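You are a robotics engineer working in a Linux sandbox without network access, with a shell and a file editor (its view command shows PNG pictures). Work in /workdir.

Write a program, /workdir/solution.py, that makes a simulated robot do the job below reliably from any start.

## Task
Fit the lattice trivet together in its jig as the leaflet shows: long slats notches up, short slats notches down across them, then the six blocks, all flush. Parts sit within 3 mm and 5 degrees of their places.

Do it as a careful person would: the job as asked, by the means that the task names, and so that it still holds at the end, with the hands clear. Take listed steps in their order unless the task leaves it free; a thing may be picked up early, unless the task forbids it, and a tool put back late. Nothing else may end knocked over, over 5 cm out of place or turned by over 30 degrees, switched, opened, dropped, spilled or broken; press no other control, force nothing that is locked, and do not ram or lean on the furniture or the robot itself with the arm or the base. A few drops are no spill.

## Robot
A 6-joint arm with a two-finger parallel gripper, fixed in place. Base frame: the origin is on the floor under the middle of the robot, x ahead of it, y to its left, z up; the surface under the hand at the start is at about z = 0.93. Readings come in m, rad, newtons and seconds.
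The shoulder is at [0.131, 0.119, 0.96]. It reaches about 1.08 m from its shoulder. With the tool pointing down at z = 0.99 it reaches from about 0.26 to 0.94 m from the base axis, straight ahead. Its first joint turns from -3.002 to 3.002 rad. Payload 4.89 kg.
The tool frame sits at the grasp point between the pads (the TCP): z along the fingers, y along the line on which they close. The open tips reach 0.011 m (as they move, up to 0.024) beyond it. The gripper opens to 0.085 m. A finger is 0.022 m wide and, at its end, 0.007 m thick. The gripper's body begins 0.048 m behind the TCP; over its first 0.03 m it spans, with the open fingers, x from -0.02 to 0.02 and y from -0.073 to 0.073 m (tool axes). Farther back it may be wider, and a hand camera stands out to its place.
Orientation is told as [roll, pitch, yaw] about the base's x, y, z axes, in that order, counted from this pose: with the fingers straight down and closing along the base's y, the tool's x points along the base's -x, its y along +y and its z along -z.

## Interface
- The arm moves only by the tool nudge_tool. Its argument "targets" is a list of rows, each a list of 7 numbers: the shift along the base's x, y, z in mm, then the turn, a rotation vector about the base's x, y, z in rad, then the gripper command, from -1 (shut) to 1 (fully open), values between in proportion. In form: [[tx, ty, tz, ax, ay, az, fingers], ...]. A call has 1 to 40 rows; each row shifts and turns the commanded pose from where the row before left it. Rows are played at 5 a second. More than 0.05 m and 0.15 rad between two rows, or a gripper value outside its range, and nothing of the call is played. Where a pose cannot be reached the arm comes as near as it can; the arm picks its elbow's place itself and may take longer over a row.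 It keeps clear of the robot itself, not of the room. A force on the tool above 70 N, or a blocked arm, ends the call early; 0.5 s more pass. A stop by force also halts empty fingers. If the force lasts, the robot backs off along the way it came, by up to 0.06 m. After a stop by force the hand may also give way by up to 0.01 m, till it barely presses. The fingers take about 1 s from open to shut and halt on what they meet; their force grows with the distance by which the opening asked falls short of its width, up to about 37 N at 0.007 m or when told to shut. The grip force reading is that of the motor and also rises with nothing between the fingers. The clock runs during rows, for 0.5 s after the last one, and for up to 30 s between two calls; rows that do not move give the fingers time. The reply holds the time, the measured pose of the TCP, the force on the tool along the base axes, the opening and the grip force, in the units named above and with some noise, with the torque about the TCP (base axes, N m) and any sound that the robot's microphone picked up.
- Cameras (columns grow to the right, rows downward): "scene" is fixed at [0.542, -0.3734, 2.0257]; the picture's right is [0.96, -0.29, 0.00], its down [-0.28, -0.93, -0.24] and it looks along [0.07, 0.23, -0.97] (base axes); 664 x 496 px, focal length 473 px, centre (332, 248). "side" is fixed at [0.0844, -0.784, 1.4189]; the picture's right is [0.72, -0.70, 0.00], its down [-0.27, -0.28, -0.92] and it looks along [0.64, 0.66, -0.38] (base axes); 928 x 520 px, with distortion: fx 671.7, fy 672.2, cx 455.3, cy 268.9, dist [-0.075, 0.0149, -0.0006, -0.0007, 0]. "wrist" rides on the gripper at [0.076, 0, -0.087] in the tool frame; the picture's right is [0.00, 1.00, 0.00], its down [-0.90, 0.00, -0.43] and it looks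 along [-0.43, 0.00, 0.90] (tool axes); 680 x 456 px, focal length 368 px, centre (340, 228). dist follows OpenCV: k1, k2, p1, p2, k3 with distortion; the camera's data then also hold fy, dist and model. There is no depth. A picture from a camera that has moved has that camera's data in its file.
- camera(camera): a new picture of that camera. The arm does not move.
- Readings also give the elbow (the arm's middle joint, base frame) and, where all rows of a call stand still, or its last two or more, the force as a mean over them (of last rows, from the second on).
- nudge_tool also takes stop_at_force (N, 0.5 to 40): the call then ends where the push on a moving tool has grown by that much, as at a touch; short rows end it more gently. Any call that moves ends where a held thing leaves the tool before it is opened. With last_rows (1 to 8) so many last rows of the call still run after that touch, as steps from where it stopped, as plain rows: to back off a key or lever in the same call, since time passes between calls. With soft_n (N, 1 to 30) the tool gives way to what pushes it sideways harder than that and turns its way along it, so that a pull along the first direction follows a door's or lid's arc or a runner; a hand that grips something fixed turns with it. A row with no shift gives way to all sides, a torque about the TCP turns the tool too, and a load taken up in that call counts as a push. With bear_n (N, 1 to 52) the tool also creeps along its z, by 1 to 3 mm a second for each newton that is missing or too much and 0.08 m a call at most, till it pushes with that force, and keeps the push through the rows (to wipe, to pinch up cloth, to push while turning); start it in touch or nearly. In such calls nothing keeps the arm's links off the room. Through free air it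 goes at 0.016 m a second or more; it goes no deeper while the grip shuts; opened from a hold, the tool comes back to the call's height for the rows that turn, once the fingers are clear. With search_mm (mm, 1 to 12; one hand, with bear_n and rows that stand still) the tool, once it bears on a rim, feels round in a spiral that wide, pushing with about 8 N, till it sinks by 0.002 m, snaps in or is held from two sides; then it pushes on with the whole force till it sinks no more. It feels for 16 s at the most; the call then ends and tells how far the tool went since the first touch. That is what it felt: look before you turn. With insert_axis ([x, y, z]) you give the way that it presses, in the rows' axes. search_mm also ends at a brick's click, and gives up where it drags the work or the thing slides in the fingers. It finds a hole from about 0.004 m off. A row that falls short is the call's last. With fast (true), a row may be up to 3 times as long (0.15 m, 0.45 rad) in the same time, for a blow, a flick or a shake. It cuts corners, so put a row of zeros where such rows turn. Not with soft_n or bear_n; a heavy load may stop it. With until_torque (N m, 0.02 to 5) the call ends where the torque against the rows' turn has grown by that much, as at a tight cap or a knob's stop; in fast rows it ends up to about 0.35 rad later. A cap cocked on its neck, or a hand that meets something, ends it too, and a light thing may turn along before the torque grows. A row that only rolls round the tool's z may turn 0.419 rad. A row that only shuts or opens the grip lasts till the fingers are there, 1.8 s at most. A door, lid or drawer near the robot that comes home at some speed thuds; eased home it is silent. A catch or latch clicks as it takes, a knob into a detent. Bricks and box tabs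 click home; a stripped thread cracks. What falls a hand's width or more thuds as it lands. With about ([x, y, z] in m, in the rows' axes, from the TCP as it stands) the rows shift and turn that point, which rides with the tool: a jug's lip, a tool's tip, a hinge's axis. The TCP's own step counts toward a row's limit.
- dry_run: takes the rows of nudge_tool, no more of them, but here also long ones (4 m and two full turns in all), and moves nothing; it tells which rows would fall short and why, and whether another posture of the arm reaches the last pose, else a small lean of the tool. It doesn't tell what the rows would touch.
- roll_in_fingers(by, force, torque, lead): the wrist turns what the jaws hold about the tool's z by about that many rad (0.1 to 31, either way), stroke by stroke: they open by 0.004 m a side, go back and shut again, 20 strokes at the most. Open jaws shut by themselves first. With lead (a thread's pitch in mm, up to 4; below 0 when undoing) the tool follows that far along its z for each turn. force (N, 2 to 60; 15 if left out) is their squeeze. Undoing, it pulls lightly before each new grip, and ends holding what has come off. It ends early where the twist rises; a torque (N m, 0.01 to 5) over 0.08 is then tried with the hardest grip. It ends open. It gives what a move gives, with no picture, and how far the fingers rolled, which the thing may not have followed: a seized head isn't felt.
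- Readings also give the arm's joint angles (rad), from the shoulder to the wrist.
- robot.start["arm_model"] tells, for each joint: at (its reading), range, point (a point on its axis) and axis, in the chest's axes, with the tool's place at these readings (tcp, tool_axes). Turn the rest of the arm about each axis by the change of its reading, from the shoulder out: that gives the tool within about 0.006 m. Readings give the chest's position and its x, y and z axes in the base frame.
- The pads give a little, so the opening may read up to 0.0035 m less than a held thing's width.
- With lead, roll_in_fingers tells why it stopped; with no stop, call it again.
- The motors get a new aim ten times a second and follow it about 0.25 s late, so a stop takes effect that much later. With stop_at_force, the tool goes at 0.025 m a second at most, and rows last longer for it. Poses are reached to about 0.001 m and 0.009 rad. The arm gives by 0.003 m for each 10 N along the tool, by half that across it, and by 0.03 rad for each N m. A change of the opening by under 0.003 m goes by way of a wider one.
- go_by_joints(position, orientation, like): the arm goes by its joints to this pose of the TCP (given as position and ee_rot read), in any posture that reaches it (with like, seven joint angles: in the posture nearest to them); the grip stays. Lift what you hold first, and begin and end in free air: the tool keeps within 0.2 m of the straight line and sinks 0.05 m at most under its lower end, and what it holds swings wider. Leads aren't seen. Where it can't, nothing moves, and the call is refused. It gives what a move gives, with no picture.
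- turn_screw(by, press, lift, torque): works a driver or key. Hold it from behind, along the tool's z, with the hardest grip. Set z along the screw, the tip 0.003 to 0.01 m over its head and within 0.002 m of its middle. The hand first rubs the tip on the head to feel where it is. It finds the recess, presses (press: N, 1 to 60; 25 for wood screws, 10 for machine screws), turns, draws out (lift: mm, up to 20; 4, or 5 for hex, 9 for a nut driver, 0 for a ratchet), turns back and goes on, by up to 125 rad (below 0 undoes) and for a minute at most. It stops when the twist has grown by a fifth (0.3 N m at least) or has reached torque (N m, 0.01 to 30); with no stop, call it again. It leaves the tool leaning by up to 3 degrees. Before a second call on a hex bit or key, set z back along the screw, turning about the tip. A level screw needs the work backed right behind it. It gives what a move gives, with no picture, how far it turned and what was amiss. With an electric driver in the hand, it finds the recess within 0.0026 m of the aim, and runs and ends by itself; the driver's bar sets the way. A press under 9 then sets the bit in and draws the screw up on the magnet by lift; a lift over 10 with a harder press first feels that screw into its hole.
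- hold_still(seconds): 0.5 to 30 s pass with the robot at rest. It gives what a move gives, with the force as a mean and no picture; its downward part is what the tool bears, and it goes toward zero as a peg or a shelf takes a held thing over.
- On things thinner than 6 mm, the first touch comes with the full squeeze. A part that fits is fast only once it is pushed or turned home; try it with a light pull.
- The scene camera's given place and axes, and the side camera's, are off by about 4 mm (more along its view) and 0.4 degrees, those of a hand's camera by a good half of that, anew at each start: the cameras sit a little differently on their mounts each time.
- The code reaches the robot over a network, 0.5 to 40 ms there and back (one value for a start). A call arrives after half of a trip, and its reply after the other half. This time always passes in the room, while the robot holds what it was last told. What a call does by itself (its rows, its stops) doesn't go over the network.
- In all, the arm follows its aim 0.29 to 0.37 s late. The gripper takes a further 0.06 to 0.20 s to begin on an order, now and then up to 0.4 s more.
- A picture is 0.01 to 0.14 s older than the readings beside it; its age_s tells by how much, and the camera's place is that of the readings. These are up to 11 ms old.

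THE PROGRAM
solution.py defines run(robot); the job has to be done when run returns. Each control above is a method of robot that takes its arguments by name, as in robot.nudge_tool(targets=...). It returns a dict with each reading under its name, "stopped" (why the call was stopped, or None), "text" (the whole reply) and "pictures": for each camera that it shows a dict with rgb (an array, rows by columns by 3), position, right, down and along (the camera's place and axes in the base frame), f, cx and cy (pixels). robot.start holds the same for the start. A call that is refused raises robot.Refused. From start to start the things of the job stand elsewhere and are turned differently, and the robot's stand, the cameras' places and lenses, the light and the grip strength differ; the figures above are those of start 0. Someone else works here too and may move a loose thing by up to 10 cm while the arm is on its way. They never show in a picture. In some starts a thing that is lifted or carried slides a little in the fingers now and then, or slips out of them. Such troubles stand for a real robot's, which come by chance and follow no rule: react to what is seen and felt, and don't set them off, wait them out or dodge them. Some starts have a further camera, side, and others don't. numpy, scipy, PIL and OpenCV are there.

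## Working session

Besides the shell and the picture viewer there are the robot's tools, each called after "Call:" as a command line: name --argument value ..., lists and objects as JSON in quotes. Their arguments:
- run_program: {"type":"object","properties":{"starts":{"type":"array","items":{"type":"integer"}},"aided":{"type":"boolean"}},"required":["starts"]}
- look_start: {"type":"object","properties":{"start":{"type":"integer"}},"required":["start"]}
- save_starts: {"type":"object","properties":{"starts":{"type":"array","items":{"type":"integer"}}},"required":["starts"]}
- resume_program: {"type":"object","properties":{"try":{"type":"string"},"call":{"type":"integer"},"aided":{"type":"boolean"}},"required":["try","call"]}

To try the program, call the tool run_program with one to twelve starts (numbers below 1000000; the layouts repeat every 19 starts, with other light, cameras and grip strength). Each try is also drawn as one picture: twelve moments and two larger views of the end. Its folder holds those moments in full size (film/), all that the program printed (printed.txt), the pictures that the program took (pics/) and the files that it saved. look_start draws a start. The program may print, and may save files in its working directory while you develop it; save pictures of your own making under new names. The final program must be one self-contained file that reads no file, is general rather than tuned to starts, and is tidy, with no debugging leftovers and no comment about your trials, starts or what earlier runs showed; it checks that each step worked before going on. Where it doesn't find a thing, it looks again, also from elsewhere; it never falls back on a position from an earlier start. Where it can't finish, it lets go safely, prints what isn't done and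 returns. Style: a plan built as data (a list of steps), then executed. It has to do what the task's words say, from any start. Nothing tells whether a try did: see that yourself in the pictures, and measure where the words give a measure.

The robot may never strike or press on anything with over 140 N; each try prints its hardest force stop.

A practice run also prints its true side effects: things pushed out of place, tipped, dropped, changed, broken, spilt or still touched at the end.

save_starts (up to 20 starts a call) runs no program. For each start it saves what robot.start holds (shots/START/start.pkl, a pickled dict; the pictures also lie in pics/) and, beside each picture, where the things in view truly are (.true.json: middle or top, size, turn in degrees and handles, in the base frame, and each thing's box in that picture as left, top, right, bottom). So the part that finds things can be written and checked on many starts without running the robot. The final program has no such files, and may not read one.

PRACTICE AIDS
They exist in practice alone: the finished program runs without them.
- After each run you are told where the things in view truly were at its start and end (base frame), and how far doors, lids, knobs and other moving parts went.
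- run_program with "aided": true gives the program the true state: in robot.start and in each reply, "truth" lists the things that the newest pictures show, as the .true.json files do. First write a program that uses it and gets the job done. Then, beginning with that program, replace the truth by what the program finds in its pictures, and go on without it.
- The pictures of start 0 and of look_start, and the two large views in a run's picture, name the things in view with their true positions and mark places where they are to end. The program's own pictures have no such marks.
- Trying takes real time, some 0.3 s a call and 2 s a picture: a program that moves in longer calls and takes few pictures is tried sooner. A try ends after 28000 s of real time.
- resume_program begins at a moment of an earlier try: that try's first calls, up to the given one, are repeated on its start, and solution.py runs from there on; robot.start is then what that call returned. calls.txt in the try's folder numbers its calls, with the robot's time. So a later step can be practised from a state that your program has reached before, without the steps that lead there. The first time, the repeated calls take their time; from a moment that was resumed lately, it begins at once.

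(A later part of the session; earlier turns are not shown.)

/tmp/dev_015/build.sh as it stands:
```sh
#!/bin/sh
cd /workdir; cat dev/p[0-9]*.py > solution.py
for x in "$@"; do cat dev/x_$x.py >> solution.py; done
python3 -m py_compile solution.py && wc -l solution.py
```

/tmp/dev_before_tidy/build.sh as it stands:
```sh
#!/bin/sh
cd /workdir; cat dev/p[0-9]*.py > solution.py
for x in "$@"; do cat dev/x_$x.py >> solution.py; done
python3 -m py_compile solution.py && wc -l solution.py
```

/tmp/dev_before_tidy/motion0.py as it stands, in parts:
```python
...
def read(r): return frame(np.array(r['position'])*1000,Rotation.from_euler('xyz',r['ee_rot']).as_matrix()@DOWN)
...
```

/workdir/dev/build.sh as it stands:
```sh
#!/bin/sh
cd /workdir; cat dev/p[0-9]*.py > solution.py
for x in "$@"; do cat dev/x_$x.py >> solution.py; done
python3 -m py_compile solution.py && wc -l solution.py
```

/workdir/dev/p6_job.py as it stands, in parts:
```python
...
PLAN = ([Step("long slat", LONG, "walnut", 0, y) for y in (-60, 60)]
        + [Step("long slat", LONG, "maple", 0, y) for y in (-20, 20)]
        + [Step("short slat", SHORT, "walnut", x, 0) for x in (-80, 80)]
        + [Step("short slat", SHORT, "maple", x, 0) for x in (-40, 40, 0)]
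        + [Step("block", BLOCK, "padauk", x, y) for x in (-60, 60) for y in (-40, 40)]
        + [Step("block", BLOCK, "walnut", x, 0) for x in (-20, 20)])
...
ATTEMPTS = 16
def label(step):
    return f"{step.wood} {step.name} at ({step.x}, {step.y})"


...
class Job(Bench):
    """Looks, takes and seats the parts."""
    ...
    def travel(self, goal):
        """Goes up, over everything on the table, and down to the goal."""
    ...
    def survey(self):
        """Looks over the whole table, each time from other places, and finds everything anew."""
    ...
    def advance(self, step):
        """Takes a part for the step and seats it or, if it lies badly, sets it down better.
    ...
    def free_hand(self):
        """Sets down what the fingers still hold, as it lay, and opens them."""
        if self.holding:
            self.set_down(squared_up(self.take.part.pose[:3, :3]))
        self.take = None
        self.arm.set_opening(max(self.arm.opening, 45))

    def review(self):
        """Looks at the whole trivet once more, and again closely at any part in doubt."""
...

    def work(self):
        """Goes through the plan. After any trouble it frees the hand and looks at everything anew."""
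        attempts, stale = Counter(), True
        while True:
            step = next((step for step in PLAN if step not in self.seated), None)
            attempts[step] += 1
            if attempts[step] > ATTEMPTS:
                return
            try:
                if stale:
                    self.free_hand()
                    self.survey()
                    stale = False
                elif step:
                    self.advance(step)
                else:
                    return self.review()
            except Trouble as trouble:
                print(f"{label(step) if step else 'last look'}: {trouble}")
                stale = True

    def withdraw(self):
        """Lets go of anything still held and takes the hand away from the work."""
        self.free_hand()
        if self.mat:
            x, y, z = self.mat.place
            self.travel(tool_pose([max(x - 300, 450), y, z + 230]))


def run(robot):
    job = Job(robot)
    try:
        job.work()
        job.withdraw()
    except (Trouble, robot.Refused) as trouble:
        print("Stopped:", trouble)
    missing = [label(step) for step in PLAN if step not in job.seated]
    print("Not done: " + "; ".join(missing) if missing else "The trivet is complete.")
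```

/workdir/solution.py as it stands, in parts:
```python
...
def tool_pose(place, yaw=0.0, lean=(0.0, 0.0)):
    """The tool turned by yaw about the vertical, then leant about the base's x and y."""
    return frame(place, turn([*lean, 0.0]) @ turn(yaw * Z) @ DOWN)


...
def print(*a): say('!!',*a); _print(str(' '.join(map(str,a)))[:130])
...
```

Call:
run_program --starts '[38,21,30,33,37,20,25]'

```text
start 38: the program ran to its end; ended at 1617 s after 835 calls; force stops 0; side effects: none; picture: runs/017_start38/film.png
truly, at the start (base frame, m): trivet jig middle [0.87, -0.123, 0.957], turned -170.0 degrees; long walnut slat middle [0.84, 0.045, 0.951], turned 0.0 degrees; long maple slat middle [0.84, 0.09, 0.951], turned 0.0 degrees; long maple slat middle [0.646, 0.208, 0.94], turned -91.0 degrees; long walnut slat middle [0.925, 0.16, 0.951], turned -170.0 degrees; short walnut slat middle [0.621, -0.252, 0.94], turned 83.0 degrees; short maple slat middle [0.892, -0.328, 0.951], turned -169.0 degrees; short maple slat middle [0.749, -0.441, 0.951], turned -91.0 degrees; short maple slat middle [0.839, -0.549, 0.94], turned -140.0 degrees; short walnut slat middle [0.666, -0.463, 0.951], turned -95.0 degrees; padauk inlay block middle [0.65, -0.011, 0.947], turned -55.0 degrees; padauk inlay block middle [0.685, -0.133, 0.951], turned -33.0 degrees; padauk inlay block middle [0.633, -0.055, 0.943], turned -93.0 degrees; padauk inlay block middle [0.906, -0.399, 0.951], turned -171.0 degrees; walnut inlay block middle [0.7, 0.045, 0.951], turned -62.0 degrees; walnut inlay block middle [0.678, -0.253, 0.951], turned -34.0 degrees
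truly, at the end (base frame, m): trivet jig middle [0.87, -0.123, 0.957], turned -170.0 degrees; long walnut slat middle [0.88, -0.183, 0.975], turned 10.0 degrees; long maple slat middle [0.873, -0.143, 0.975], turned 10.0 degrees; long maple slat middle [0.866, -0.104, 0.975], turned 10.0 degrees; long walnut slat middle [0.859, -0.064, 0.975], turned -170.0 degrees; short walnut slat middle [0.949, -0.11, 0.975], turned 100.0 degrees; short maple slat middle [0.83, -0.13, 0.975], turned 100.0 degrees; short maple slat middle [0.909, -0.117, 0.975], turned -80.0 degrees; short maple slat middle [0.87, -0.123, 0.975], turned 100.0 degrees; short walnut slat middle [0.791, -0.138, 0.975], turned -80.0 degrees; padauk inlay block middle [0.804, -0.094, 0.975], turned 10.0 degrees; padauk inlay block middle [0.818, -0.174, 0.975], turned 10.0 degrees; padauk inlay block middle [0.922, -0.074, 0.975], turned -80.0 degrees; padauk inlay block middle [0.936, -0.153, 0.975], turned -169.0 degrees; walnut inlay block middle [0.889, -0.12, 0.975], turned -80.0 degrees; walnut inlay block middle [0.85, -0.127, 0.975], turned 10.0 degrees
maple short slat at (40, 0): the arm was stopped on its way: stopped in row 2: the held thing left the tool; the commanded pose is
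walnut block at (20, 0): the arm was stopped on its way: stopped in row 8: the held thing left the tool; the commanded pose is now
The trivet is complete.

start 21: the program ran to its end; ended at 1406 s after 728 calls; force stops 0; side effects: none; picture: runs/017_start21/film.png
truly, at the start (base frame, m): trivet jig middle [0.761, -0.046, 0.957], turned 2.0 degrees; long walnut slat middle [0.74, 0.145, 0.951], turned 0.0 degrees; long maple slat middle [0.74, 0.19, 0.951], turned 0.0 degrees; long maple slat middle [0.627, 0.334, 0.951], turned -176.0 degrees; long walnut slat middle [0.74, 0.235, 0.951], turned 0.0 degrees; short walnut slat middle [0.75, -0.225, 0.951], turned 0.0 degrees; short maple slat middle [0.501, -0.211, 0.94], turned 83.0 degrees; short maple slat middle [0.756, -0.446, 0.936], turned 147.0 degrees; short maple slat middle [0.774, -0.275, 0.951], turned 9.0 degrees; short walnut slat middle [0.718, -0.343, 0.951], turned -19.0 degrees; padauk inlay block middle [0.793, 0.094, 0.951], turned -153.0 degrees; padauk inlay block middle [0.57, 0.028, 0.951], turned 11.0 degrees; padauk inlay block middle [0.54, -0.326, 0.94], turned -29.0 degrees; padauk inlay block middle [0.522, -0.086, 0.94], turned -170.0 degrees; walnut inlay block middle [0.562, 0.114, 0.951], turned -154.0 degrees; walnut inlay block middle [0.644, 0.091, 0.951], turned 74.0 degrees
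truly, at the end (base frame, m): trivet jig middle [0.761, -0.046, 0.957], turned 2.0 degrees; long walnut slat middle [0.763, -0.106, 0.975], turned 2.0 degrees; long maple slat middle [0.761, -0.066, 0.975], turned 2.0 degrees; long maple slat middle [0.76, -0.026, 0.975], turned -178.0 degrees; long walnut slat middle [0.758, 0.014, 0.975], turned 2.0 degrees; short walnut slat middle [0.841, -0.044, 0.975], turned -88.0 degrees; short maple slat middle [0.8, -0.045, 0.975], turned 92.0 degrees; short maple slat middle [0.76, -0.047, 0.975], turned -88.0 degrees; short maple slat middle [0.721, -0.048, 0.975], turned -88.0 degrees; short walnut slat middle [0.68, -0.049, 0.975], turned -88.0 degrees; padauk inlay block middle [0.7, -0.008, 0.975], turned -178.0 degrees; padauk inlay block middle [0.702, -0.089, 0.975], turned 1.0 degrees; padauk inlay block middle [0.818, -0.004, 0.975], turned 2.0 degrees; padauk inlay block middle [0.822, -0.084, 0.975], turned -178.0 degrees; walnut inlay block middle [0.78, -0.045, 0.975], turned -178.0 degrees; walnut inlay block middle [0.741, -0.047, 0.975], turned 92.0 degrees
The trivet is complete.

start 30: the program ran to its end; ended at 1567 s after 779 calls; force stops 0; side effects: none; picture: runs/017_start30/film.png
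truly, at the start (base frame, m): trivet jig middle [0.901, 0.037, 0.957], turned -87.0 degrees; long walnut slat middle [0.84, 0.195, 0.951], turned 0.0 degrees; long maple slat middle [0.84, 0.24, 0.951], turned 0.0 degrees; long maple slat middle [0.837, 0.356, 0.951], turned 21.0 degrees; long walnut slat middle [0.84, 0.285, 0.951], turned 0.0 degrees; short walnut slat middle [0.64, -0.233, 0.936], turned 92.0 degrees; short maple slat middle [0.85, -0.13, 0.951], turned 0.0 degrees; short maple slat middle [0.85, -0.22, 0.951], turned 0.0 degrees; short maple slat middle [0.869, -0.396, 0.946], turned -111.0 degrees; short walnut slat middle [0.775, -0.275, 0.951], turned 9.0 degrees; padauk inlay block middle [0.707, 0.253, 0.951], turned 106.0 degrees; padauk inlay block middle [0.611, 0.214, 0.94], turned -143.0 degrees; padauk inlay block middle [0.628, 0.077, 0.94], turned 165.0 degrees; padauk inlay block middle [0.626, -0.077, 0.94], turned -133.0 degrees; walnut inlay block middle [0.637, 0.262, 0.943], turned 66.0 degrees; walnut inlay block middle [0.614, 0.001, 0.94], turned -94.0 degrees
truly, at the end (base frame, m): trivet jig middle [0.901, 0.037, 0.957], turned -87.0 degrees; long walnut slat middle [0.961, 0.04, 0.975], turned -87.0 degrees; long maple slat middle [0.881, 0.036, 0.975], turned -87.0 degrees; long maple slat middle [0.921, 0.038, 0.975], turned -87.0 degrees; long walnut slat middle [0.841, 0.035, 0.975], turned -87.0 degrees; short walnut slat middle [0.897, 0.117, 0.975], turned 3.0 degrees; short maple slat middle [0.903, -0.003, 0.975], turned 3.0 degrees; short maple slat middle [0.899, 0.077, 0.975], turned 3.0 degrees; short maple slat middle [0.901, 0.037, 0.975], turned 3.0 degrees; short walnut slat middle [0.905,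 -0.043, 0.975], turned 3.0 degrees; padauk inlay block middle [0.943, -0.02, 0.975], turned 93.0 degrees; padauk inlay block middle [0.858, 0.096, 0.975], turned -177.0 degrees; padauk inlay block middle [0.864, -0.025, 0.975], turned -177.0 degrees; padauk inlay block middle [0.938, 0.099, 0.975], turned -87.0 degrees; walnut inlay block middle [0.9, 0.057, 0.975], turned 93.0 degrees; walnut inlay block middle [0.902, 0.017, 0.975], turned -87.0 degrees
The trivet is complete.

start 33: the program ran to its end; ended at 1457 s after 712 calls; force stops 0; side effects: none; picture: runs/017_start33/film.png
truly, at the start (base frame, m): trivet jig middle [0.78, -0.02, 0.957], turned -90.0 degrees; long walnut slat middle [0.79, 0.145, 0.951], turned 0.0 degrees; long maple slat middle [0.79, 0.19, 0.951], turned 0.0 degrees; long maple slat middle [0.808, 0.37, 0.936], turned -176.0 degrees; long walnut slat middle [0.79, 0.235, 0.951], turned 0.0 degrees; short walnut slat middle [0.8, -0.225, 0.951], turned 0.0 degrees; short maple slat middle [0.8, -0.18, 0.951], turned 0.0 degrees; short maple slat middle [0.8, -0.27, 0.951], turned 0.0 degrees; short maple slat middle [0.775, -0.451, 0.946], turned -113.0 degrees; short walnut slat middle [0.854, -0.376, 0.951], turned 94.0 degrees; padauk inlay block middle [0.632, 0.048, 0.951], turned -88.0 degrees; padauk inlay block middle [0.584, 0.159, 0.94], turned 127.0 degrees; padauk inlay block middle [0.576, -0.098, 0.94], turned 80.0 degrees; padauk inlay block middle [0.708, -0.402, 0.947], turned 42.0 degrees; walnut inlay block middle [0.576, 0.103, 0.94], turned 172.0 degrees; walnut inlay block middle [0.633, -0.378, 0.951], turned 7.0 degrees
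truly, at the end (base frame, m): trivet jig middle [0.78, -0.02, 0.957], turned -90.0 degrees; long walnut slat middle [0.84, -0.021, 0.975], turned -90.0 degrees; long maple slat middle [0.8, -0.021, 0.975], turned -90.0 degrees; long maple slat middle [0.76, -0.021, 0.975], turned 90.0 degrees; long walnut slat middle [0.72, -0.02, 0.975], turned -90.0 degrees; short walnut slat middle [0.78, -0.101, 0.975], turned 0.0 degrees; short maple slat middle [0.78, -0.06, 0.975], turned 0.0 degrees; short maple slat middle [0.78, 0.02, 0.975], turned 0.0 degrees; short maple slat middle [0.78, -0.021, 0.975], turned 0.0 degrees; short walnut slat middle [0.78, 0.06, 0.975], turned -180.0 degrees; padauk inlay block middle [0.82, -0.081, 0.975], turned -90.0 degrees; padauk inlay block middle [0.82, 0.039, 0.975], turned 89.0 degrees; padauk inlay block middle [0.74, -0.08, 0.975], turned 91.0 degrees; padauk inlay block middle [0.74, 0.039, 0.975], turned 90.0 degrees; walnut inlay block middle [0.779, -0.04, 0.975], turned -180.0 degrees; walnut inlay block middle [0.78, 0.0, 0.975], turned 90.0 degrees
The trivet is complete.

start 37: the program ran to its end; ended at 1472 s after 747 calls; force stops 0; side effects: none; picture: runs/017_start37/film.png
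truly, at the start (base frame, m): trivet jig middle [0.88, -0.02, 0.957], turned -90.0 degrees; long walnut slat middle [0.89, 0.145, 0.951], turned 0.0 degrees; long maple slat middle [0.89, 0.19, 0.951], turned 0.0 degrees; long maple slat middle [0.791, 0.366, 0.949], turned 122.0 degrees; long walnut slat middle [0.89, 0.235, 0.951], turned 0.0 degrees; short walnut slat middle [0.663, -0.147, 0.94], turned 117.0 degrees; short maple slat middle [0.857, -0.228, 0.951], turned -170.0 degrees; short maple slat middle [0.987, -0.284, 0.951], turned 170.0 degrees; short maple slat middle [0.842, -0.181, 0.951], turned -179.0 degrees; short walnut slat middle [0.869, -0.403, 0.936], turned 179.0 degrees; padauk inlay block middle [0.696, 0.119, 0.946], turned -59.0 degrees; padauk inlay block middle [0.679, 0.235, 0.94], turned -168.0 degrees; padauk inlay block middle [0.754, 0.025, 0.951], turned 176.0 degrees; padauk inlay block middle [0.793, -0.325, 0.951], turned 135.0 degrees; walnut inlay block middle [0.662, -0.01, 0.94], turned 16.0 degrees; walnut inlay block middle [0.738, -0.367, 0.951], turned -76.0 degrees
truly, at the end (base frame, m): trivet jig middle [0.88, -0.02, 0.957], turned -90.0 degrees; long walnut slat middle [0.94, -0.02, 0.975], turned -90.0 degrees; long maple slat middle [0.9, -0.02, 0.975], turned -90.0 degrees; long maple slat middle [0.86, -0.021, 0.975], turned 90.0 degrees; long walnut slat middle [0.82, -0.021, 0.975], turned -90.0 degrees; short walnut slat middle [0.88, -0.101, 0.975], turned 180.0 degrees; short maple slat middle [0.879, 0.019, 0.975], turned -180.0 degrees; short maple slat middle [0.88, -0.021, 0.975], turned 180.0 degrees; short maple slat middle [0.88, -0.061, 0.975], turned -180.0 degrees; short walnut slat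 middle [0.88, 0.06, 0.975], turned -180.0 degrees; padauk inlay block middle [0.839, 0.04, 0.975], turned -90.0 degrees; padauk inlay block middle [0.92, -0.08, 0.975], turned -180.0 degrees; padauk inlay block middle [0.84, -0.08, 0.975], turned -180.0 degrees; padauk inlay block middle [0.919, 0.04, 0.975], turned 180.0 degrees; walnut inlay block middle [0.88, -0.041, 0.975], turned 0.0 degrees; walnut inlay block middle [0.88, -0.001, 0.975], turned 0.0 degrees
The trivet is complete.

start 20: the program ran to its end; ended at 1472 s after 775 calls; force stops 0; side effects: none; picture: runs/017_start20/film.png
truly, at the start (base frame, m): trivet jig middle [0.809, -0.014, 0.957], turned 9.0 degrees; long walnut slat middle [0.76, 0.143, 0.951], turned -10.0 degrees; long maple slat middle [0.79, 0.19, 0.951], turned 0.0 degrees; long maple slat middle [0.85, 0.326, 0.951], turned -143.0 degrees; long walnut slat middle [0.79, 0.235, 0.951], turned 0.0 degrees; short walnut slat middle [0.803, -0.187, 0.951], turned 160.0 degrees; short maple slat middle [0.574, -0.197, 0.94], turned 83.0 degrees; short maple slat middle [0.76, -0.247, 0.951], turned -3.0 degrees; short maple slat middle [0.838, -0.355, 0.951], turned 178.0 degrees; short walnut slat middle [0.843, -0.439, 0.94], turned 19.0 degrees; padauk inlay block middle [0.589, 0.108, 0.943], turned 176.0 degrees; padauk inlay block middle [0.599, 0.152, 0.947], turned 132.0 degrees; padauk inlay block middle [0.707, -0.354, 0.951], turned -69.0 degrees; padauk inlay block middle [0.641, -0.385, 0.951], turned 175.0 degrees; walnut inlay block middle [0.635, -0.068, 0.951], turned -34.0 degrees; walnut inlay block middle [0.593, -0.008, 0.945], turned -119.0 degrees
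truly, at the end (base frame, m): trivet jig middle [0.809, -0.014, 0.957], turned 9.0 degrees; long walnut slat middle [0.799, 0.045, 0.975], turned 9.0 degrees; long maple slat middle [0.812, -0.034, 0.975], turned 9.0 degrees; long maple slat middle [0.805, 0.006, 0.975], turned -171.0 degrees; long walnut slat middle [0.818, -0.073, 0.975], turned 9.0 degrees; short walnut slat middle [0.73, -0.026, 0.975], turned 99.0 degrees; short maple slat middle [0.808, -0.014, 0.975], turned 99.0 degrees; short maple slat middle [0.769, -0.02, 0.975], turned -81.0 degrees; short maple slat middle [0.848, -0.008, 0.975], turned 99.0 degrees; short walnut slat middle [0.888, -0.002, 0.975], turned -81.0 degrees; padauk inlay block middle [0.862, 0.035, 0.975], turned 9.0 degrees; padauk inlay block middle [0.874, -0.044, 0.975], turned 99.0 degrees; padauk inlay block middle [0.755, -0.063, 0.975], turned 9.0 degrees; padauk inlay block middle [0.743, 0.017, 0.975], turned -171.0 degrees; walnut inlay block middle [0.788, -0.017, 0.975], turned 8.0 degrees; walnut inlay block middle [0.828, -0.011, 0.975], turned -81.0 degrees
walnut long slat at (0, -60): the arm was stopped on its way: stopped in row 8: the held thing left the tool; the commanded pose i
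The trivet is complete.

start 25: the program ran to its end; ended at 1351 s after 664 calls; force stops 0; side effects: none; picture: runs/017_start25/film.png
truly, at the start (base frame, m): trivet jig middle [0.78, -0.02, 0.957], turned -90.0 degrees; long walnut slat middle [0.79, 0.145, 0.951], turned 0.0 degrees; long maple slat middle [0.79, 0.19, 0.951], turned 0.0 degrees; long maple slat middle [0.814, 0.299, 0.951], turned 178.0 degrees; long walnut slat middle [0.593, 0.196, 0.94], turned -91.0 degrees; short walnut slat middle [0.8, -0.225, 0.951], turned 0.0 degrees; short maple slat middle [0.772, -0.432, 0.946], turned 149.0 degrees; short maple slat middle [0.834, -0.294, 0.951], turned -148.0 degrees; short maple slat middle [0.8, -0.36, 0.951], turned 0.0 degrees; short walnut slat middle [0.626, -0.231, 0.951], turned 29.0 degrees; padauk inlay block middle [0.58, 0.057, 0.94], turned -129.0 degrees; padauk inlay block middle [0.755, 0.239, 0.951], turned 41.0 degrees; padauk inlay block middle [0.652, -0.089, 0.951], turned -80.0 degrees; padauk inlay block middle [0.59, -0.071, 0.944], turned -132.0 degrees; walnut inlay block middle [0.58, -0.014, 0.94], turned 91.0 degrees; walnut inlay block middle [0.574, -0.157, 0.94], turned -73.0 degrees
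truly, at the end (base frame, m): trivet jig middle [0.78, -0.02, 0.957], turned -90.0 degrees; long walnut slat middle [0.84, -0.02, 0.975], turned -90.0 degrees; long maple slat middle [0.8, -0.02, 0.975], turned -90.0 degrees; long maple slat middle [0.76, -0.02, 0.975], turned 90.0 degrees; long walnut slat middle [0.72, -0.021, 0.975], turned 90.0 degrees; short walnut slat middle [0.78, -0.1, 0.975], turned 0.0 degrees; short maple slat middle [0.78, -0.061, 0.975], turned -180.0 degrees; short maple slat middle [0.78, -0.02, 0.975], turned -180.0 degrees; short maple slat middle [0.78, 0.02, 0.975], turned 0.0 degrees; short walnut slat middle [0.78, 0.06, 0.975], turned 0.0 degrees; padauk inlay block middle [0.82, -0.08, 0.975], turned -90.0 degrees; padauk inlay block middle [0.82, 0.041, 0.975], turned 0.0 degrees; padauk inlay block middle [0.739, -0.08, 0.975], turned -90.0 degrees; padauk inlay block middle [0.74, 0.04, 0.975], turned -90.0 degrees; walnut inlay block middle [0.78, -0.04, 0.975], turned 90.0 degrees; walnut inlay block middle [0.78, 0.0, 0.975], turned -1.0 degrees
The trivet is complete.
```

```bash
cd /workdir; for s in 38 20; do echo "--- $s"; grep -n -B6 -A9 '!! .*left the tool' runs/017_start$s/dev.txt | cut -c1-230; done; grep -c RETRY runs/017*/dev.txt; grep -h felt runs/017*/dev.txt | awk '{print $2}' | sort -n | tail -5
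```

```text
--- 38
47-  feel 4.0 ok [-0.33 -0.43 22.48  0.16] -> [-0.24 -1.1  13.68 -0.08  0.32  0.16]
48-  feel 4.0 ok [-0.27 -0.16 12.27  0.04] -> [-0.38 -0.24  9.47 -0.08  0.09  0.04]
49-  felt 0.2
50-== maple short slat at (40, 0) t 662 pic 53
51- seen 160m [ 749.  -441.2  950.9] up [-0.  0.  1.] moved [-0.2  0.2  0.5]
52- take [ 749 -441  975] yaw -91 lean [0 0] w 12.0 30.0 grip [ 0.  0. 24.]
53:!! maple short slat at (40, 0): the arm was stopped on its way: stopped in row 2: the held thing left the tool; the commanded pose is now the measured one
54-survey 73 jig 236j [ 870.1 -123.2  964.7] up [-0.  0.  1.] 10.12 loose 8 seated 7 mount [-0.35  0.28 -4.55  0.14 -0.1   0.04] on jig []
55-== maple short slat at (40, 0) t 742 pic 73
56-  colour 160m [ 909.5 -116.2  974.7] up [0. 0. 1.] 0.11
57- seen 160m [ 749.4 -441.2  950.3] up [-0. -0.  1.] moved [-0.3  0.1 -0.2]
58- take [ 749 -441  975] yaw -91 lean [0 0] w 12.0 30.0 grip [ 0.  0. 24.]
59-  held 77 0.9 [-0.11 -0.1   0.19 -0.5 ] 12.0
60-  feel 4.0 STOP [ 0.42 -0.15 23.2   0.12] -> [ 0.6   1.15 16.8   0.27 -0.13  0.01] [0.8, 0.3, 0.8] [0.03, -0.01, -0.05]
61-  feel 8.0 ok [ 0.6   1.15 16.8   0.01] -> [ 0.42  0.97 12.9   0.27 -0.02  0.12]
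62-  feel 4.0 ok [ 0.2  -0.11 12.    0.12] -> [0.35 0.16 0.8  0.27 0.04 0.12]
--
121-  held 117 0.78 [-0.49 -0.03  1.   -0.18] 26.8
122-  feel 4.0 ok [-0.3   0.11 23.19 -0.32] -> [ 0.46  0.38 10.29 -0.05 -0.17 -0.32]
123-  felt 0.1
124-== walnut block at (20, 0) t 1410 pic 120
125- seen 27w [700.   44.7 950.4] up [ 0. -0.  1.] moved [ 0.1 -0.1 -0.4]
126- take [700  45 974] yaw 28 lean [0 0] w 27.0 45.0 grip [ 0.  0. 24.]
127:!! walnut block at (20, 0): the arm was stopped on its way: stopped in row 8: the held thing left the tool; the commanded pose is now the measured one
128-survey 140 jig 236j [ 870.1 -123.2  964.7] up [-0.  0.  1.] 10.12 loose 1 seated 14 mount [-0.35  0.28 -4.55  0.14 -0.1   0.04] on jig []
129-== walnut block at (20, 0) t 1486 pic 140
130-  colour 27w [ 889.8 -119.7  974.7] up [-0.  0.  1.] 0.01
131- seen 27w [701.6  45.6 950.3] up [0. 0. 1.] moved [ 0.1  0.5 -0.3]
132- take [702  46 974] yaw 28 lean [0 0] w 27.0 45.0 grip [ 0.  0. 24.]
133-  held 144 0.83 [-0.77 -0.01  1.27 -0.1 ] 26.9
134-  feel 4.0 ok [-0.03  0.44 22.67  0.02] -> [0.22 0.09 9.27 0.   0.01 0.02]
135-  felt 0.2
136-  felt 0.1
--- 20
1- JIG MOVE [0. 0. 0. 0. 0. 0.]
2- JIG MOVE [ 0.    0.    0.   -0.01 -0.07  0.  ]
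3-survey 18 jig 236j [808.8 -13.9 965.1] up [-0.  0.  1.] 8.82 loose 15 seated 0 mount [ 0.74  1.56 -3.25 -0.21  0.21  0.27] on jig []
4-== walnut long slat at (0, -60) t 58 pic 18
5- seen 200w [760.  143.1 951. ] up [-0.  0.  1.] moved [ 0.3  0.1 -0.4]
6- take [740 147 972] yaw -10 lean [0 0] w 12.0 30.0 grip [20.  0. 21.]
7:!! walnut long slat at (0, -60): the arm was stopped on its way: stopped in row 8: the held thing left the tool; the commanded pose is now the measured one
8-survey 38 jig 236j [808.8 -13.9 965.1] up [-0.  0.  1.] 8.82 loose 15 seated 0 mount [ 0.74  1.56 -3.25 -0.21  0.21  0.27] on jig []
9-== walnut long slat at (0, -60) t 169 pic 38
10-  colour 200w [818.  -73.1 975.1] up [-0.  0.  1.] 0.0
11- seen 200w [790.2 235.1 950.5] up [0. 0. 1.] moved [ 0.5  0.2 -1. ]
12- take [810 235 972] yaw -0 lean [0 0] w 12.0 30.0 grip [20.  0. 21.]
13-  held 42 0.75 [ 0.05 -0.11  0.03 -0.21] 12.2
14-  feel 4.0 STOP [-0.37  0.72  9.46 -0.16] -> [-1.5  -0.24  2.93  0.    0.48 -0.16] [-1.2, -0.2, 0.2] [0.01, -0.05, 0.01]
15-  feel 8.0 ok [-1.5  -0.24  2.93 -0.16] -> [-1.   -0.32  2.73  0.    0.48 -0.16]
16-  feel 8.0 ok [-1.   -0.32  2.73 -0.16] -> [-1.08 -0.4   2.68  0.    0.36 -0.16]
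runs/017_start20/dev.txt:3
runs/017_start21/dev.txt:0
runs/017_start25/dev.txt:2
runs/017_start30/dev.txt:2
runs/017_start33/dev.txt:1
runs/017_start37/dev.txt:0
runs/017_start38/dev.txt:1
0.8
0.8
0.8
0.8
1.0
```

View /workdir/runs/017_start38/film.png

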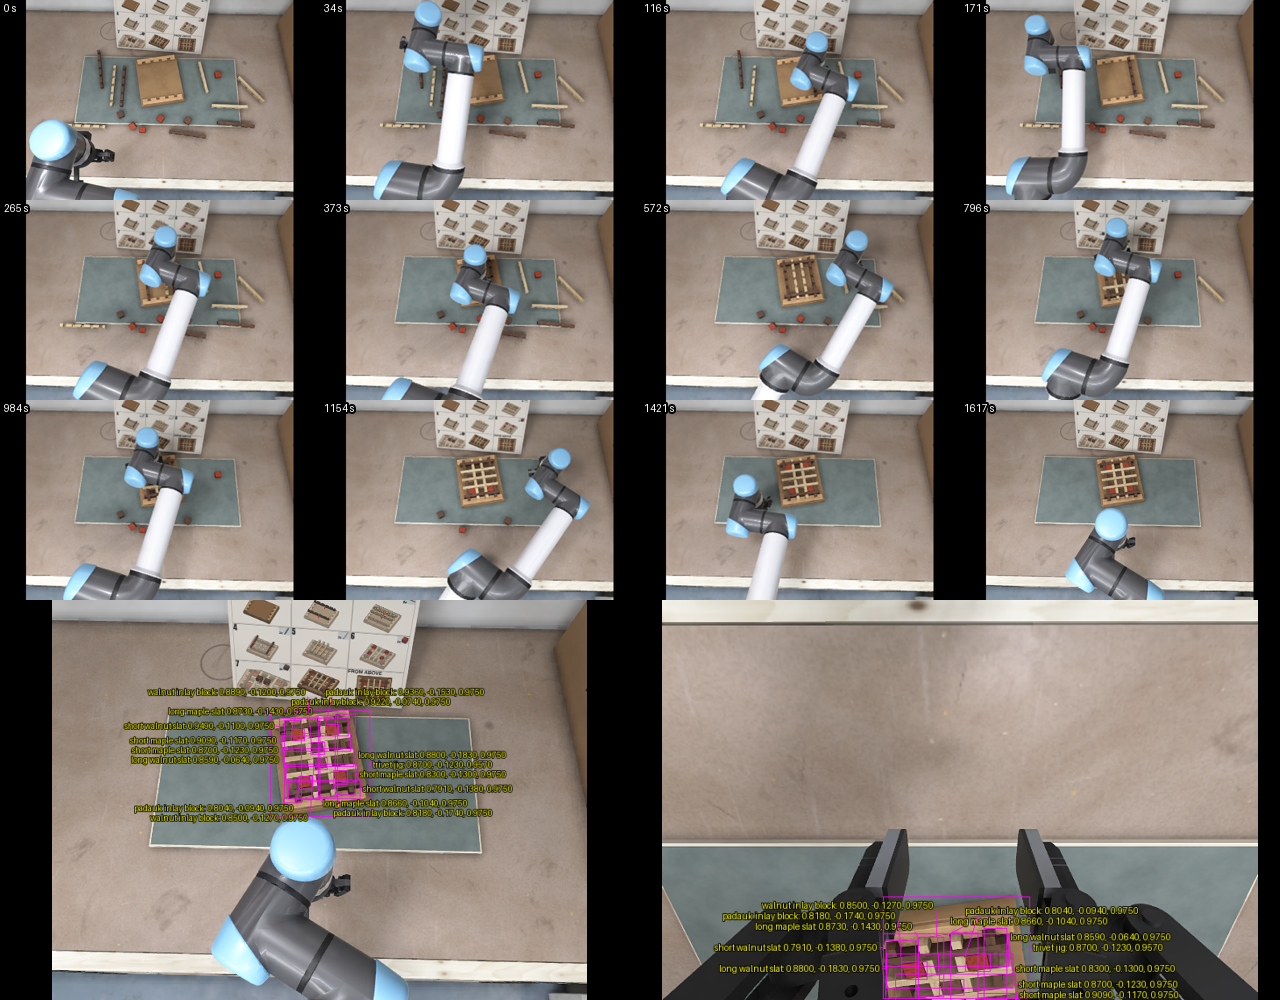

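```bash
cd /workdir && for s in 20 25 30 33 38; do echo "--- $s"; grep -B6 -A3 RETRY runs/017_start$s/dev.txt | grep -v "seen\|take" | cut -c1-170; done
```

```text
--- 20
  held 42 0.75 [ 0.05 -0.11  0.03 -0.21] 12.2
  feel 4.0 STOP [-0.37  0.72  9.46 -0.16] -> [-1.5  -0.24  2.93  0.    0.48 -0.16] [-1.2, -0.2, 0.2] [0.01, -0.05, 0.01]
  feel 8.0 ok [-1.5  -0.24  2.93 -0.16] -> [-1.   -0.32  2.73  0.    0.48 -0.16]
  feel 8.0 ok [-1.   -0.32  2.73 -0.16] -> [-1.08 -0.4   2.68  0.    0.36 -0.16]
  RETRY
  held 43 0.81 [-0.02  0.02 -0.83  1.34] 12.2
  feel 4.0 ok [ 0.16 -0.42 10.72 -0.22] -> [ 0.68 -0.26  0.62  0.    0.04 -0.22]
  felt 0.6
--
  held 93 0.79 [-0.72 -0.11  0.84  0.29] 27.3
  feel 4.0 STOP [-0.09 -0.21 22.79 -0.03] -> [-0.78 -0.11 21.49 -0.13  0.11 -0.03] [0.0, 0.5, 0.6] [0.0, 0.05, 0.01]
  feel 8.0 STOP [-0.78 -0.11 21.49 -0.03] -> [-0.46 -0.05 21.49 -0.13  0.11 -0.03] [-0.1, 0.2, 0.9] [-0.03, 0.0, 0.01]
  feel 8.0 STOP [-0.46 -0.05 21.49 -0.03] -> [-0.46 -0.05 21.49 -0.13  0.11 -0.03] [0.0, -0.1, 0.2] [0.06, 0.01, 0.01]
  RETRY
  held 94 0.8 [ 1.07  0.02  0.47 -0.77] 26.8
  feel 4.0 ok [ 0.32  0.03 22.03  0.01] -> [-0.05  0.29  9.83  0.05 -0.26  0.01]
  felt 0.4
--
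  held 107 0.74 [-0.67 -0.    0.46 -0.47] 26.7
  feel 4.0 STOP [-0.13  0.92 21.58  0.03] -> [-0.37  0.05 17.88  0.16 -0.21  0.03] [-0.7, -0.1, 0.9] [0.01, 0.01, -0.02]
  feel 8.0 STOP [-0.37  0.05 17.88  0.03] -> [-0.16  0.72 17.98  0.16 -0.21  0.03] [0.4, -0.4, 0.5] [0.06, 0.02, 0.01]
  feel 8.0 STOP [-0.16  0.72 17.98  0.03] -> [-0.14  0.82 17.88  0.16 -0.21  0.03] [1.0, 0.1, 1.0] [-0.01, 0.01, 0.0]
  RETRY
  held 108 0.79 [ 0.06 -0.09 -0.18  0.49] 26.7
  feel 4.0 ok [-0.39  0.03 21.37  0.07] -> [-0.5  -0.06 10.77 -0.15  0.22  0.07]
  felt 0.3
--- 25
  held 20 0.78 [ 0.45  0.08  0.49 -0.99] 12.0
  feel 4.0 STOP [-0.05 -0.29 10.23 -0.21] -> [-1.14 -0.1   5.25 -0.3   0.45 -0.09] [0.2, 0.5, 1.5] [0.16, -0.01, -0.02]
  feel 8.0 ok [-1.14 -0.1   5.25 -0.09] -> [-1.31 -0.01  4.29 -0.12  0.62 -0.03]
  feel 8.0 STOP [-1.31 -0.01  4.29 -0.03] -> [-1.41 -0.02  4.39  0.1   0.62 -0.04] [0.4, -0.3, 1.3] [0.01, 0.01, -0.02]
  RETRY
  held 21 0.8 [-0.07 -0.02  0.31  0.78] 12.0
  feel 4.0 ok [-0.33  0.06  9.63 -0.05] -> [ 0.2  -0.3   1.15 -0.12  0.02  0.07]
  felt 0.5
--
  held 31 0.69 [-0.2  -0.12  0.02 -0.85] 12.0
  feel 4.0 STOP [-0.24 -0.29  9.97  0.04] -> [-0.13 -0.07  5.48 -0.01  0.24 -0.02] [0.6, -0.9, 0.7] [0.11, 0.01, 0.0]
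  feel 8.0 ok [-0.13 -0.07  5.48 -0.02] -> [-0.89  0.21  3.92  0.22  0.41 -0.02]
  feel 8.0 ok [-0.89  0.21  3.92 -0.02] -> [-0.93  0.39  3.88  0.39  0.24  0.03]
  RETRY
  held 32 0.7 [ 0.1  -0.    0.48  1.63] 12.0
  feel 4.0 ok [ 0.41  0.01 10.55 -0.09] -> [-0.39 -0.19  0.25  0.18 -0.13 -0.09]
  felt 0.4
--- 30
  held 25 0.83 [ 0.18  0.15 -0.63 -0.95] 12.0
  feel 4.0 STOP [-0.9   0.23 10.49  0.01] -> [-0.58 -0.23  5.53 -0.    0.25  0.01] [-0.3, -0.5, 0.0] [0.1, -0.01, 0.01]
  feel 8.0 ok [-0.58 -0.23  5.53  0.01] -> [-0.53 -0.19  4.29  0.4   0.08  0.  ]
  feel 8.0 ok [-0.53 -0.19  4.29  0.  ] -> [-0.47  0.01  4.23  0.4  -0.04  0.  ]
  RETRY
  held 26 0.86 [0.   0.07 0.49 1.71] 12.0
  feel 4.0 ok [-0.01 -0.27 10.28 -0.  ] -> [-0.18  0.54  0.68  0.2  -0.44 -0.  ]
  felt 0.6
--
  held 36 0.79 [-0.16  0.08  0.02 -0.84] 11.8
  feel 4.0 STOP [-0.27  0.31 10.28 -0.19] -> [-0.68 -0.27  4.9  -0.02  0.14 -0.19] [0.4, 0.3, 0.8] [0.16, 0.0, 0.04]
  feel 8.0 ok [-0.68 -0.27  4.9  -0.19] -> [-0.58 -0.19  3.9   0.1   0.14 -0.07]
  feel 8.0 ok [-0.58 -0.19  3.9  -0.07] -> [-0.54 -0.29  3.84  0.15  0.02 -0.13]
  RETRY
  held 37 0.81 [-0.08 -0.01  0.37  1.5 ] 11.8
  feel 4.0 ok [-0.21 -0.01 10.99 -0.1 ] -> [ 0.97  0.47  1.05 -0.14 -0.08 -0.04]
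  felt 0.4
--- 33
  held 25 0.67 [0.27 0.06 1.41 1.24] 12.0
  feel 4.0 STOP [-0.42 -0.12 10.85 -0.08] -> [-0.93 -0.69  5.23 -0.13  0.15  0.15] [0.4, -0.4, 1.0] [0.04, -0.01, 0.05]
  feel 8.0 STOP [-0.93 -0.69  5.23  0.15] -> [-0.93 -0.59  5.23 -0.13  0.15  0.15] [-0.2, 0.2, 0.6] [0.06, -0.05, -0.04]
  feel 8.0 STOP [-0.93 -0.59  5.23  0.15] -> [-0.63 -0.13  5.03 -0.13  0.15  0.04] [0.5, -0.2, 0.1] [-0.04, -0.01, 0.03]
  RETRY
  held 26 0.74 [-0.48  0.03  1.39  1.47] 12.0
  feel 4.0 ok [ 0.31 -0.15 10.31  0.07] -> [ 0.28 -0.11  0.06 -0.02 -0.28  0.19]
  felt 0.2
--- 38
  held 95 0.82 [-0.7   0.05  0.33  0.56] 27.3
  feel 4.0 STOP [ 0.08  0.22 23.56  0.29] -> [ 1.28  0.01 18.46 -0.02  0.11  0.29] [-0.1, -0.8, 0.4] [-0.01, 0.02, 0.01]
  feel 8.0 STOP [ 1.28  0.01 18.46  0.29] -> [ 0.39  0.17 18.46 -0.02  0.11  0.29] [0.0, -0.7, 1.3] [-0.01, 0.02, -0.03]
  feel 8.0 STOP [ 0.39  0.17 18.46  0.29] -> [ 0.38  0.07 18.26 -0.02  0.11  0.29] [-0.1, 0.1, 0.9] [-0.01, -0.02, -0.02]
  RETRY
  held 96 0.83 [-0.16 -0.03  0.14  0.85] 26.6
  feel 4.0 ok [-0.4   0.03 23.33 -0.24] -> [ 0.27 -0.24 10.43 -0.03 -0.29 -0.24]
  felt 0.1
```

```bash
cd /workdir && python3 - <<'E'
s=open('dev/p6_job.py').read()
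i=s.index('    def work(self):')
s=s[:i]+'''    def work(self):
        """Goes through the plan and returns whether it got to its end.

        After any trouble it frees the hand and looks at everything anew.
        """
        attempts, stale = Counter(), True
        while True:
            step = next((step for step in PLAN if step not in self.seated), None)
            attempts[step] += 1
            if attempts[step] > ATTEMPTS:
                return False
            try:
                if stale:
                    self.free_hand()
                    self.survey()
                    stale = False
                elif step:
                    self.advance(step)
                else:
                    self.review()
                    return True
            except (Trouble, self.robot.Refused) as trouble:
                print(f"{label(step) if step else 'last look'}: {trouble}")
                stale = True

    def withdraw(self):
        """Sets down anything still held and takes the hand away from the work."""
        for _ in range(4):
            try:
                self.free_hand()
                if self.mat:
                    x, y, z = self.mat.place
                    self.travel(tool_pose([max(x - 300, 450), y, z + 230]))
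                return
            except (Trouble, self.robot.Refused) as trouble:
                print(f"withdrawing: {trouble}")


def run(robot):
    job = Job(robot)
    done = job.work()
    job.withdraw()
    missing = [label(step) for step in PLAN if step not in job.seated] or ["the last look"]
    print("The trivet is complete." if done else "Not done: " + "; ".join(missing))
'''
open('dev/p6_job.py','w').write(s)
E
dev/build.sh && grep -n "open(\|json\|DROP\|dev\b\|start [0-9]\|trial\|debug" solution.py; sed -n '/^# -* the job/,$p' solution.py | sed -n '235,420p'; md5sum solution.py; cp solution.py dev/final_candidate.py
```

```text
1399 solution.py
704:        trial = best_fit([body.at(pose) for pose in poses], views, others, leeway(10.0, 0.2))
705:        best = max(best, trial, key=lambda pair: pair[0])
        if self.arm.feel(-22 * Z, 4.0, 3.0):
            raise Trouble("the part met something on its way down")
        self.arm.feel((tool[2, 3] - 3 - self.arm.pose[2, 3]) * Z, 2.5, 0.8)
        self.let_go(take.opening, self.arm.pose[:3, 2])

    # ---- seating a part

    def seat_of(self, step):
        yaw = QUARTER if step.shape is SHORT else 0.0
        return self.jig.pose @ frame([step.x, step.y, PART_HEIGHT / 2], turn(yaw * Z))

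    def goal_of(self, step):
        """The held part's pose in its seat, in the one of its like turns that suits the arm best."""
        return min((self.seat_of(step) @ flip for flip in symmetries(step.shape)),
                   key=lambda pose: self.awkwardness(pose @ inverse(self.held)))

    def lower(self, step, aside):
        """Lowers the held part into its seat as far as the fingers have room. Returns whether it did."""
        arm, shape, up = self.arm, step.shape, self.jig.pose[:3, 2]
        top = MOUTHS[shape][0] + 2.5
        high = shifted(self.goal_of(step), aside + top * up)
        tool = arm.leant(high @ inverse(self.held), carry(high, WAIST[shape] * Z),
                         None if shape is BLOCK else high[:3, 0])
        home = shifted(tool, -top * up)

        def height():
            return (arm.pose - home)[:3, 3] @ up

        lowest = next((z for z in np.arange(0.0, top, 1.0) if clear(
            hand_at(shifted(home, z * up), self.take.grip.width + 8), self.things, 1.0)), top)
        arm.go(shifted(home, 45 * up), step=10.0)
        levels = np.maximum([z + 2.5 for z in MOUTHS[shape]] + [0.0], lowest)
        for start, end in zip(levels, levels[1:]):
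            arm.settle(shifted(home, start * up), shape.size[0] / 2)
            for force in (4.0, 8.0, 8.0):
                if height() > end + 1.8:
                    arm.feel((end - height()) * up, force)
            self.check_grip()
            if height() > end + 2.0:
                return False
        return True

    def seat(self, step):
        """Carries the held part to its seat and puts it in, trying a little aside where it catches."""
        self.begun.add(step)
        self.travel(shifted(self.goal_of(step) @ inverse(self.held), 70 * Z))
        if not self.jig_in_place([self.look()]):
            raise Trouble("the jig is no longer where it was seen")
        for x, y in ((0, 0), (0, 0), (0.8, 0), (-0.8, 0), (0, 0.8), (0, -0.8)):
            if self.lower(step, self.jig.pose[:3, :3] @ [x, y, 0]):
                return self.let_go(self.take.grip.width + 8, -Z)
            self.arm.go(shifted(self.arm.aim, 30 * Z), step=5.0)
            self.look()
        raise Trouble("the part did not go into its seat")

    def press(self, step, force):
        """Presses the part home with the shut fingers. Returns how far off flush they came to rest.

        Where the jig juts out over the mat it would tip, so there they only touch the part.
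        """
        seat, reach, misses = self.seat_of(step), max(0.0, step.shape.size[0] / 2 - 40), []
        yaw = (heading(seat[:3, 0]) + QUARTER) % np.pi - QUARTER
        self.arm.set_opening(0)
        for x in sorted({-reach, reach}):
            spot = carry(seat, np.array([x, 0, PART_HEIGHT / 2]))
            tool = self.arm.leant(tool_pose(spot + tip_depth(0) * Z, yaw), spot)
            self.travel(shifted(tool, 35 * Z))
            if not self.arm.feel(-21 * Z, 4.0, 3.0):
                self.arm.settle(shifted(tool, 14 * Z), 0.0)
                firm = self.over_mat(np.array([spot, self.jig.place]), 6.0)
                depth, *touch = (4.0, force, 2.0) if firm else (0.0, 1.2, 0.8)
                self.arm.feel((tool[2, 3] - depth - self.arm.pose[2, 3]) * Z, *touch)
            misses.append(abs(self.arm.pose[2, 3] - tool[2, 3]))
            self.arm.go(shifted(self.arm.aim, 20 * Z), step=8.0)
        return max(misses)

    def in_seat(self, body, views, others):
        """Whether the views show the part's wood in its seat, and not the part lying there otherwise."""
        if top_colour(body, views, others) < PRESENT:
            return False
        mark = agreement(body, views, others)
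        if 2.5 * mark > 1:
            return True
        better, seen = identify(body, views, others + self.grounds)
        astray = tidied(seen).pose[2, 2] < 0.9 or np.linalg.norm(seen.place - body.place) > 8
        return not (astray and better > max(LIKELY, 2.5 * mark))

    def confirm(self, step):
        """Whether the part is seen in its seat and, pressed home, is felt to be flush."""
        self.seated.pop(step, None)
        body = Body(step.shape, step.wood, self.seat_of(step))
        ahead = heading(body.place) + 0.15 * (self.surveys % 3 - 1)
        side = np.copysign(0.7, yaw_and_lean(self.arm.aim)[0] - ahead)
        views = [self.look_at(body.place, 235, ahead + yaw) for yaw in (side, -side)]
        if not self.jig_in_place(views, [body]):
            raise Trouble("the jig is no longer where it was seen")
        body = body.at(self.seat_of(step))
        if (not self.in_seat(body, views, [self.jig, *self.seated.values()])
                or all(self.press(step, force) > 2.2 for force in (8.0, 20.0))):
            return False
        self.seated[step] = body
        self.loose = [part for part in self.loose if not coincide(part, body)]
        return True

    # ---- carrying out the plan

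    def advance(self, step):
        """Takes a part for the step and seats it or, if it lies badly, sets it down better.

        What lies loose on the jig is in the way and is taken first.
        """
        if step in self.begun and self.confirm(step):
            return
        parts = [part for part in self.loose if self.on_jig(part.corners).any()]
        parts = parts or [part for part in self.loose if suits(part, step)]
        take, axes = self.plan_take([self.inspect(self.plan_take(parts)[0])])
        self.pick_up(take)
        if axes is not None or not suits(take.part, step):
            return self.set_down(np.eye(3) if axes is None else axes)
        self.seat(step)
        if not self.confirm(step):
            raise Trouble("the part is not flush in its seat")

    def free_hand(self):
        """Sets down what the fingers still hold, as it lay, and opens them."""
        if self.holding:
            self.set_down(squared_up(self.take.part.pose[:3, :3]))
        self.take = None
        self.arm.set_opening(max(self.arm.opening, 45))

    def review(self):
        """Looks at the whole trivet once more, and again closely at any part in doubt."""
        views = [self.look_at(self.jig.place, 250, *look) for look in JIG_LOOKS[1:5]]
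        for step in PLAN:
            body = self.seated[step]
            others = self.besides(body)
            seen = fit(body, views, leeway([0.25, 0.25, 3], 0.02), others, fine=(5, 4, 3, 2, 1.5))
            sure = agreement(seen, views, others) > LIKELY and abs(seen.corners - body.corners).max() < 2
            if not sure and not self.confirm(step):
                raise Trouble(f"the {label(step)} is no longer flush in its seat")

    def work(self):
        """Goes through the plan and returns whether it got to its end.

        After any trouble it frees the hand and looks at everything anew.
        """
        attempts, stale = Counter(), True
        while True:
            step = next((step for step in PLAN if step not in self.seated), None)
            attempts[step] += 1
            if attempts[step] > ATTEMPTS:
                return False
            try:
                if stale:
                    self.free_hand()
                    self.survey()
                    stale = False
                elif step:
                    self.advance(step)
                else:
                    self.review()
                    return True
            except (Trouble, self.robot.Refused) as trouble:
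                print(f"{label(step) if step else 'last look'}: {trouble}")
                stale = True

    def withdraw(self):
        """Sets down anything still held and takes the hand away from the work."""
        for _ in range(4):
            try:
                self.free_hand()
                if self.mat:
                    x, y, z = self.mat.place
                    self.travel(tool_pose([max(x - 300, 450), y, z + 230]))
                return
            except (Trouble, self.robot.Refused) as trouble:
                print(f"withdrawing: {trouble}")


def run(robot):
    job = Job(robot)
    done = job.work()
    job.withdraw()
    missing = [label(step) for step in PLAN if step not in job.seated] or ["the last look"]
    print("The trivet is complete." if done else "Not done: " + "; ".join(missing))
0f75127f9671a07a0c33e00479146a4f  solution.py
```

```bash
cd /workdir && sed -i 's/trial = best_fit(\[body.at(pose) for pose in poses\], views, others, leeway(10.0, 0.2))/found = best_fit([body.at(pose) for pose in poses], views, others, leeway(10.0, 0.2))/; s/best = max(best, trial, key=/best = max(best, found, key=/' dev/p4_find.py && dev/build.sh && grep -c trial solution.py; cp solution.py dev/final_candidate.py; md5sum solution.py; python3 -c "print([n%19 for n in (1903,2855,3807,4759,5712,6663,7616)])"; df -h /workdir | tail -1
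```

```text
1399 solution.py
0
740aaf27deb49fa600e3f0affb1f3ffe  solution.py
[3, 5, 7, 9, 12, 13, 16]
/dev/vda        252G  5.9G   76G   8% /
```

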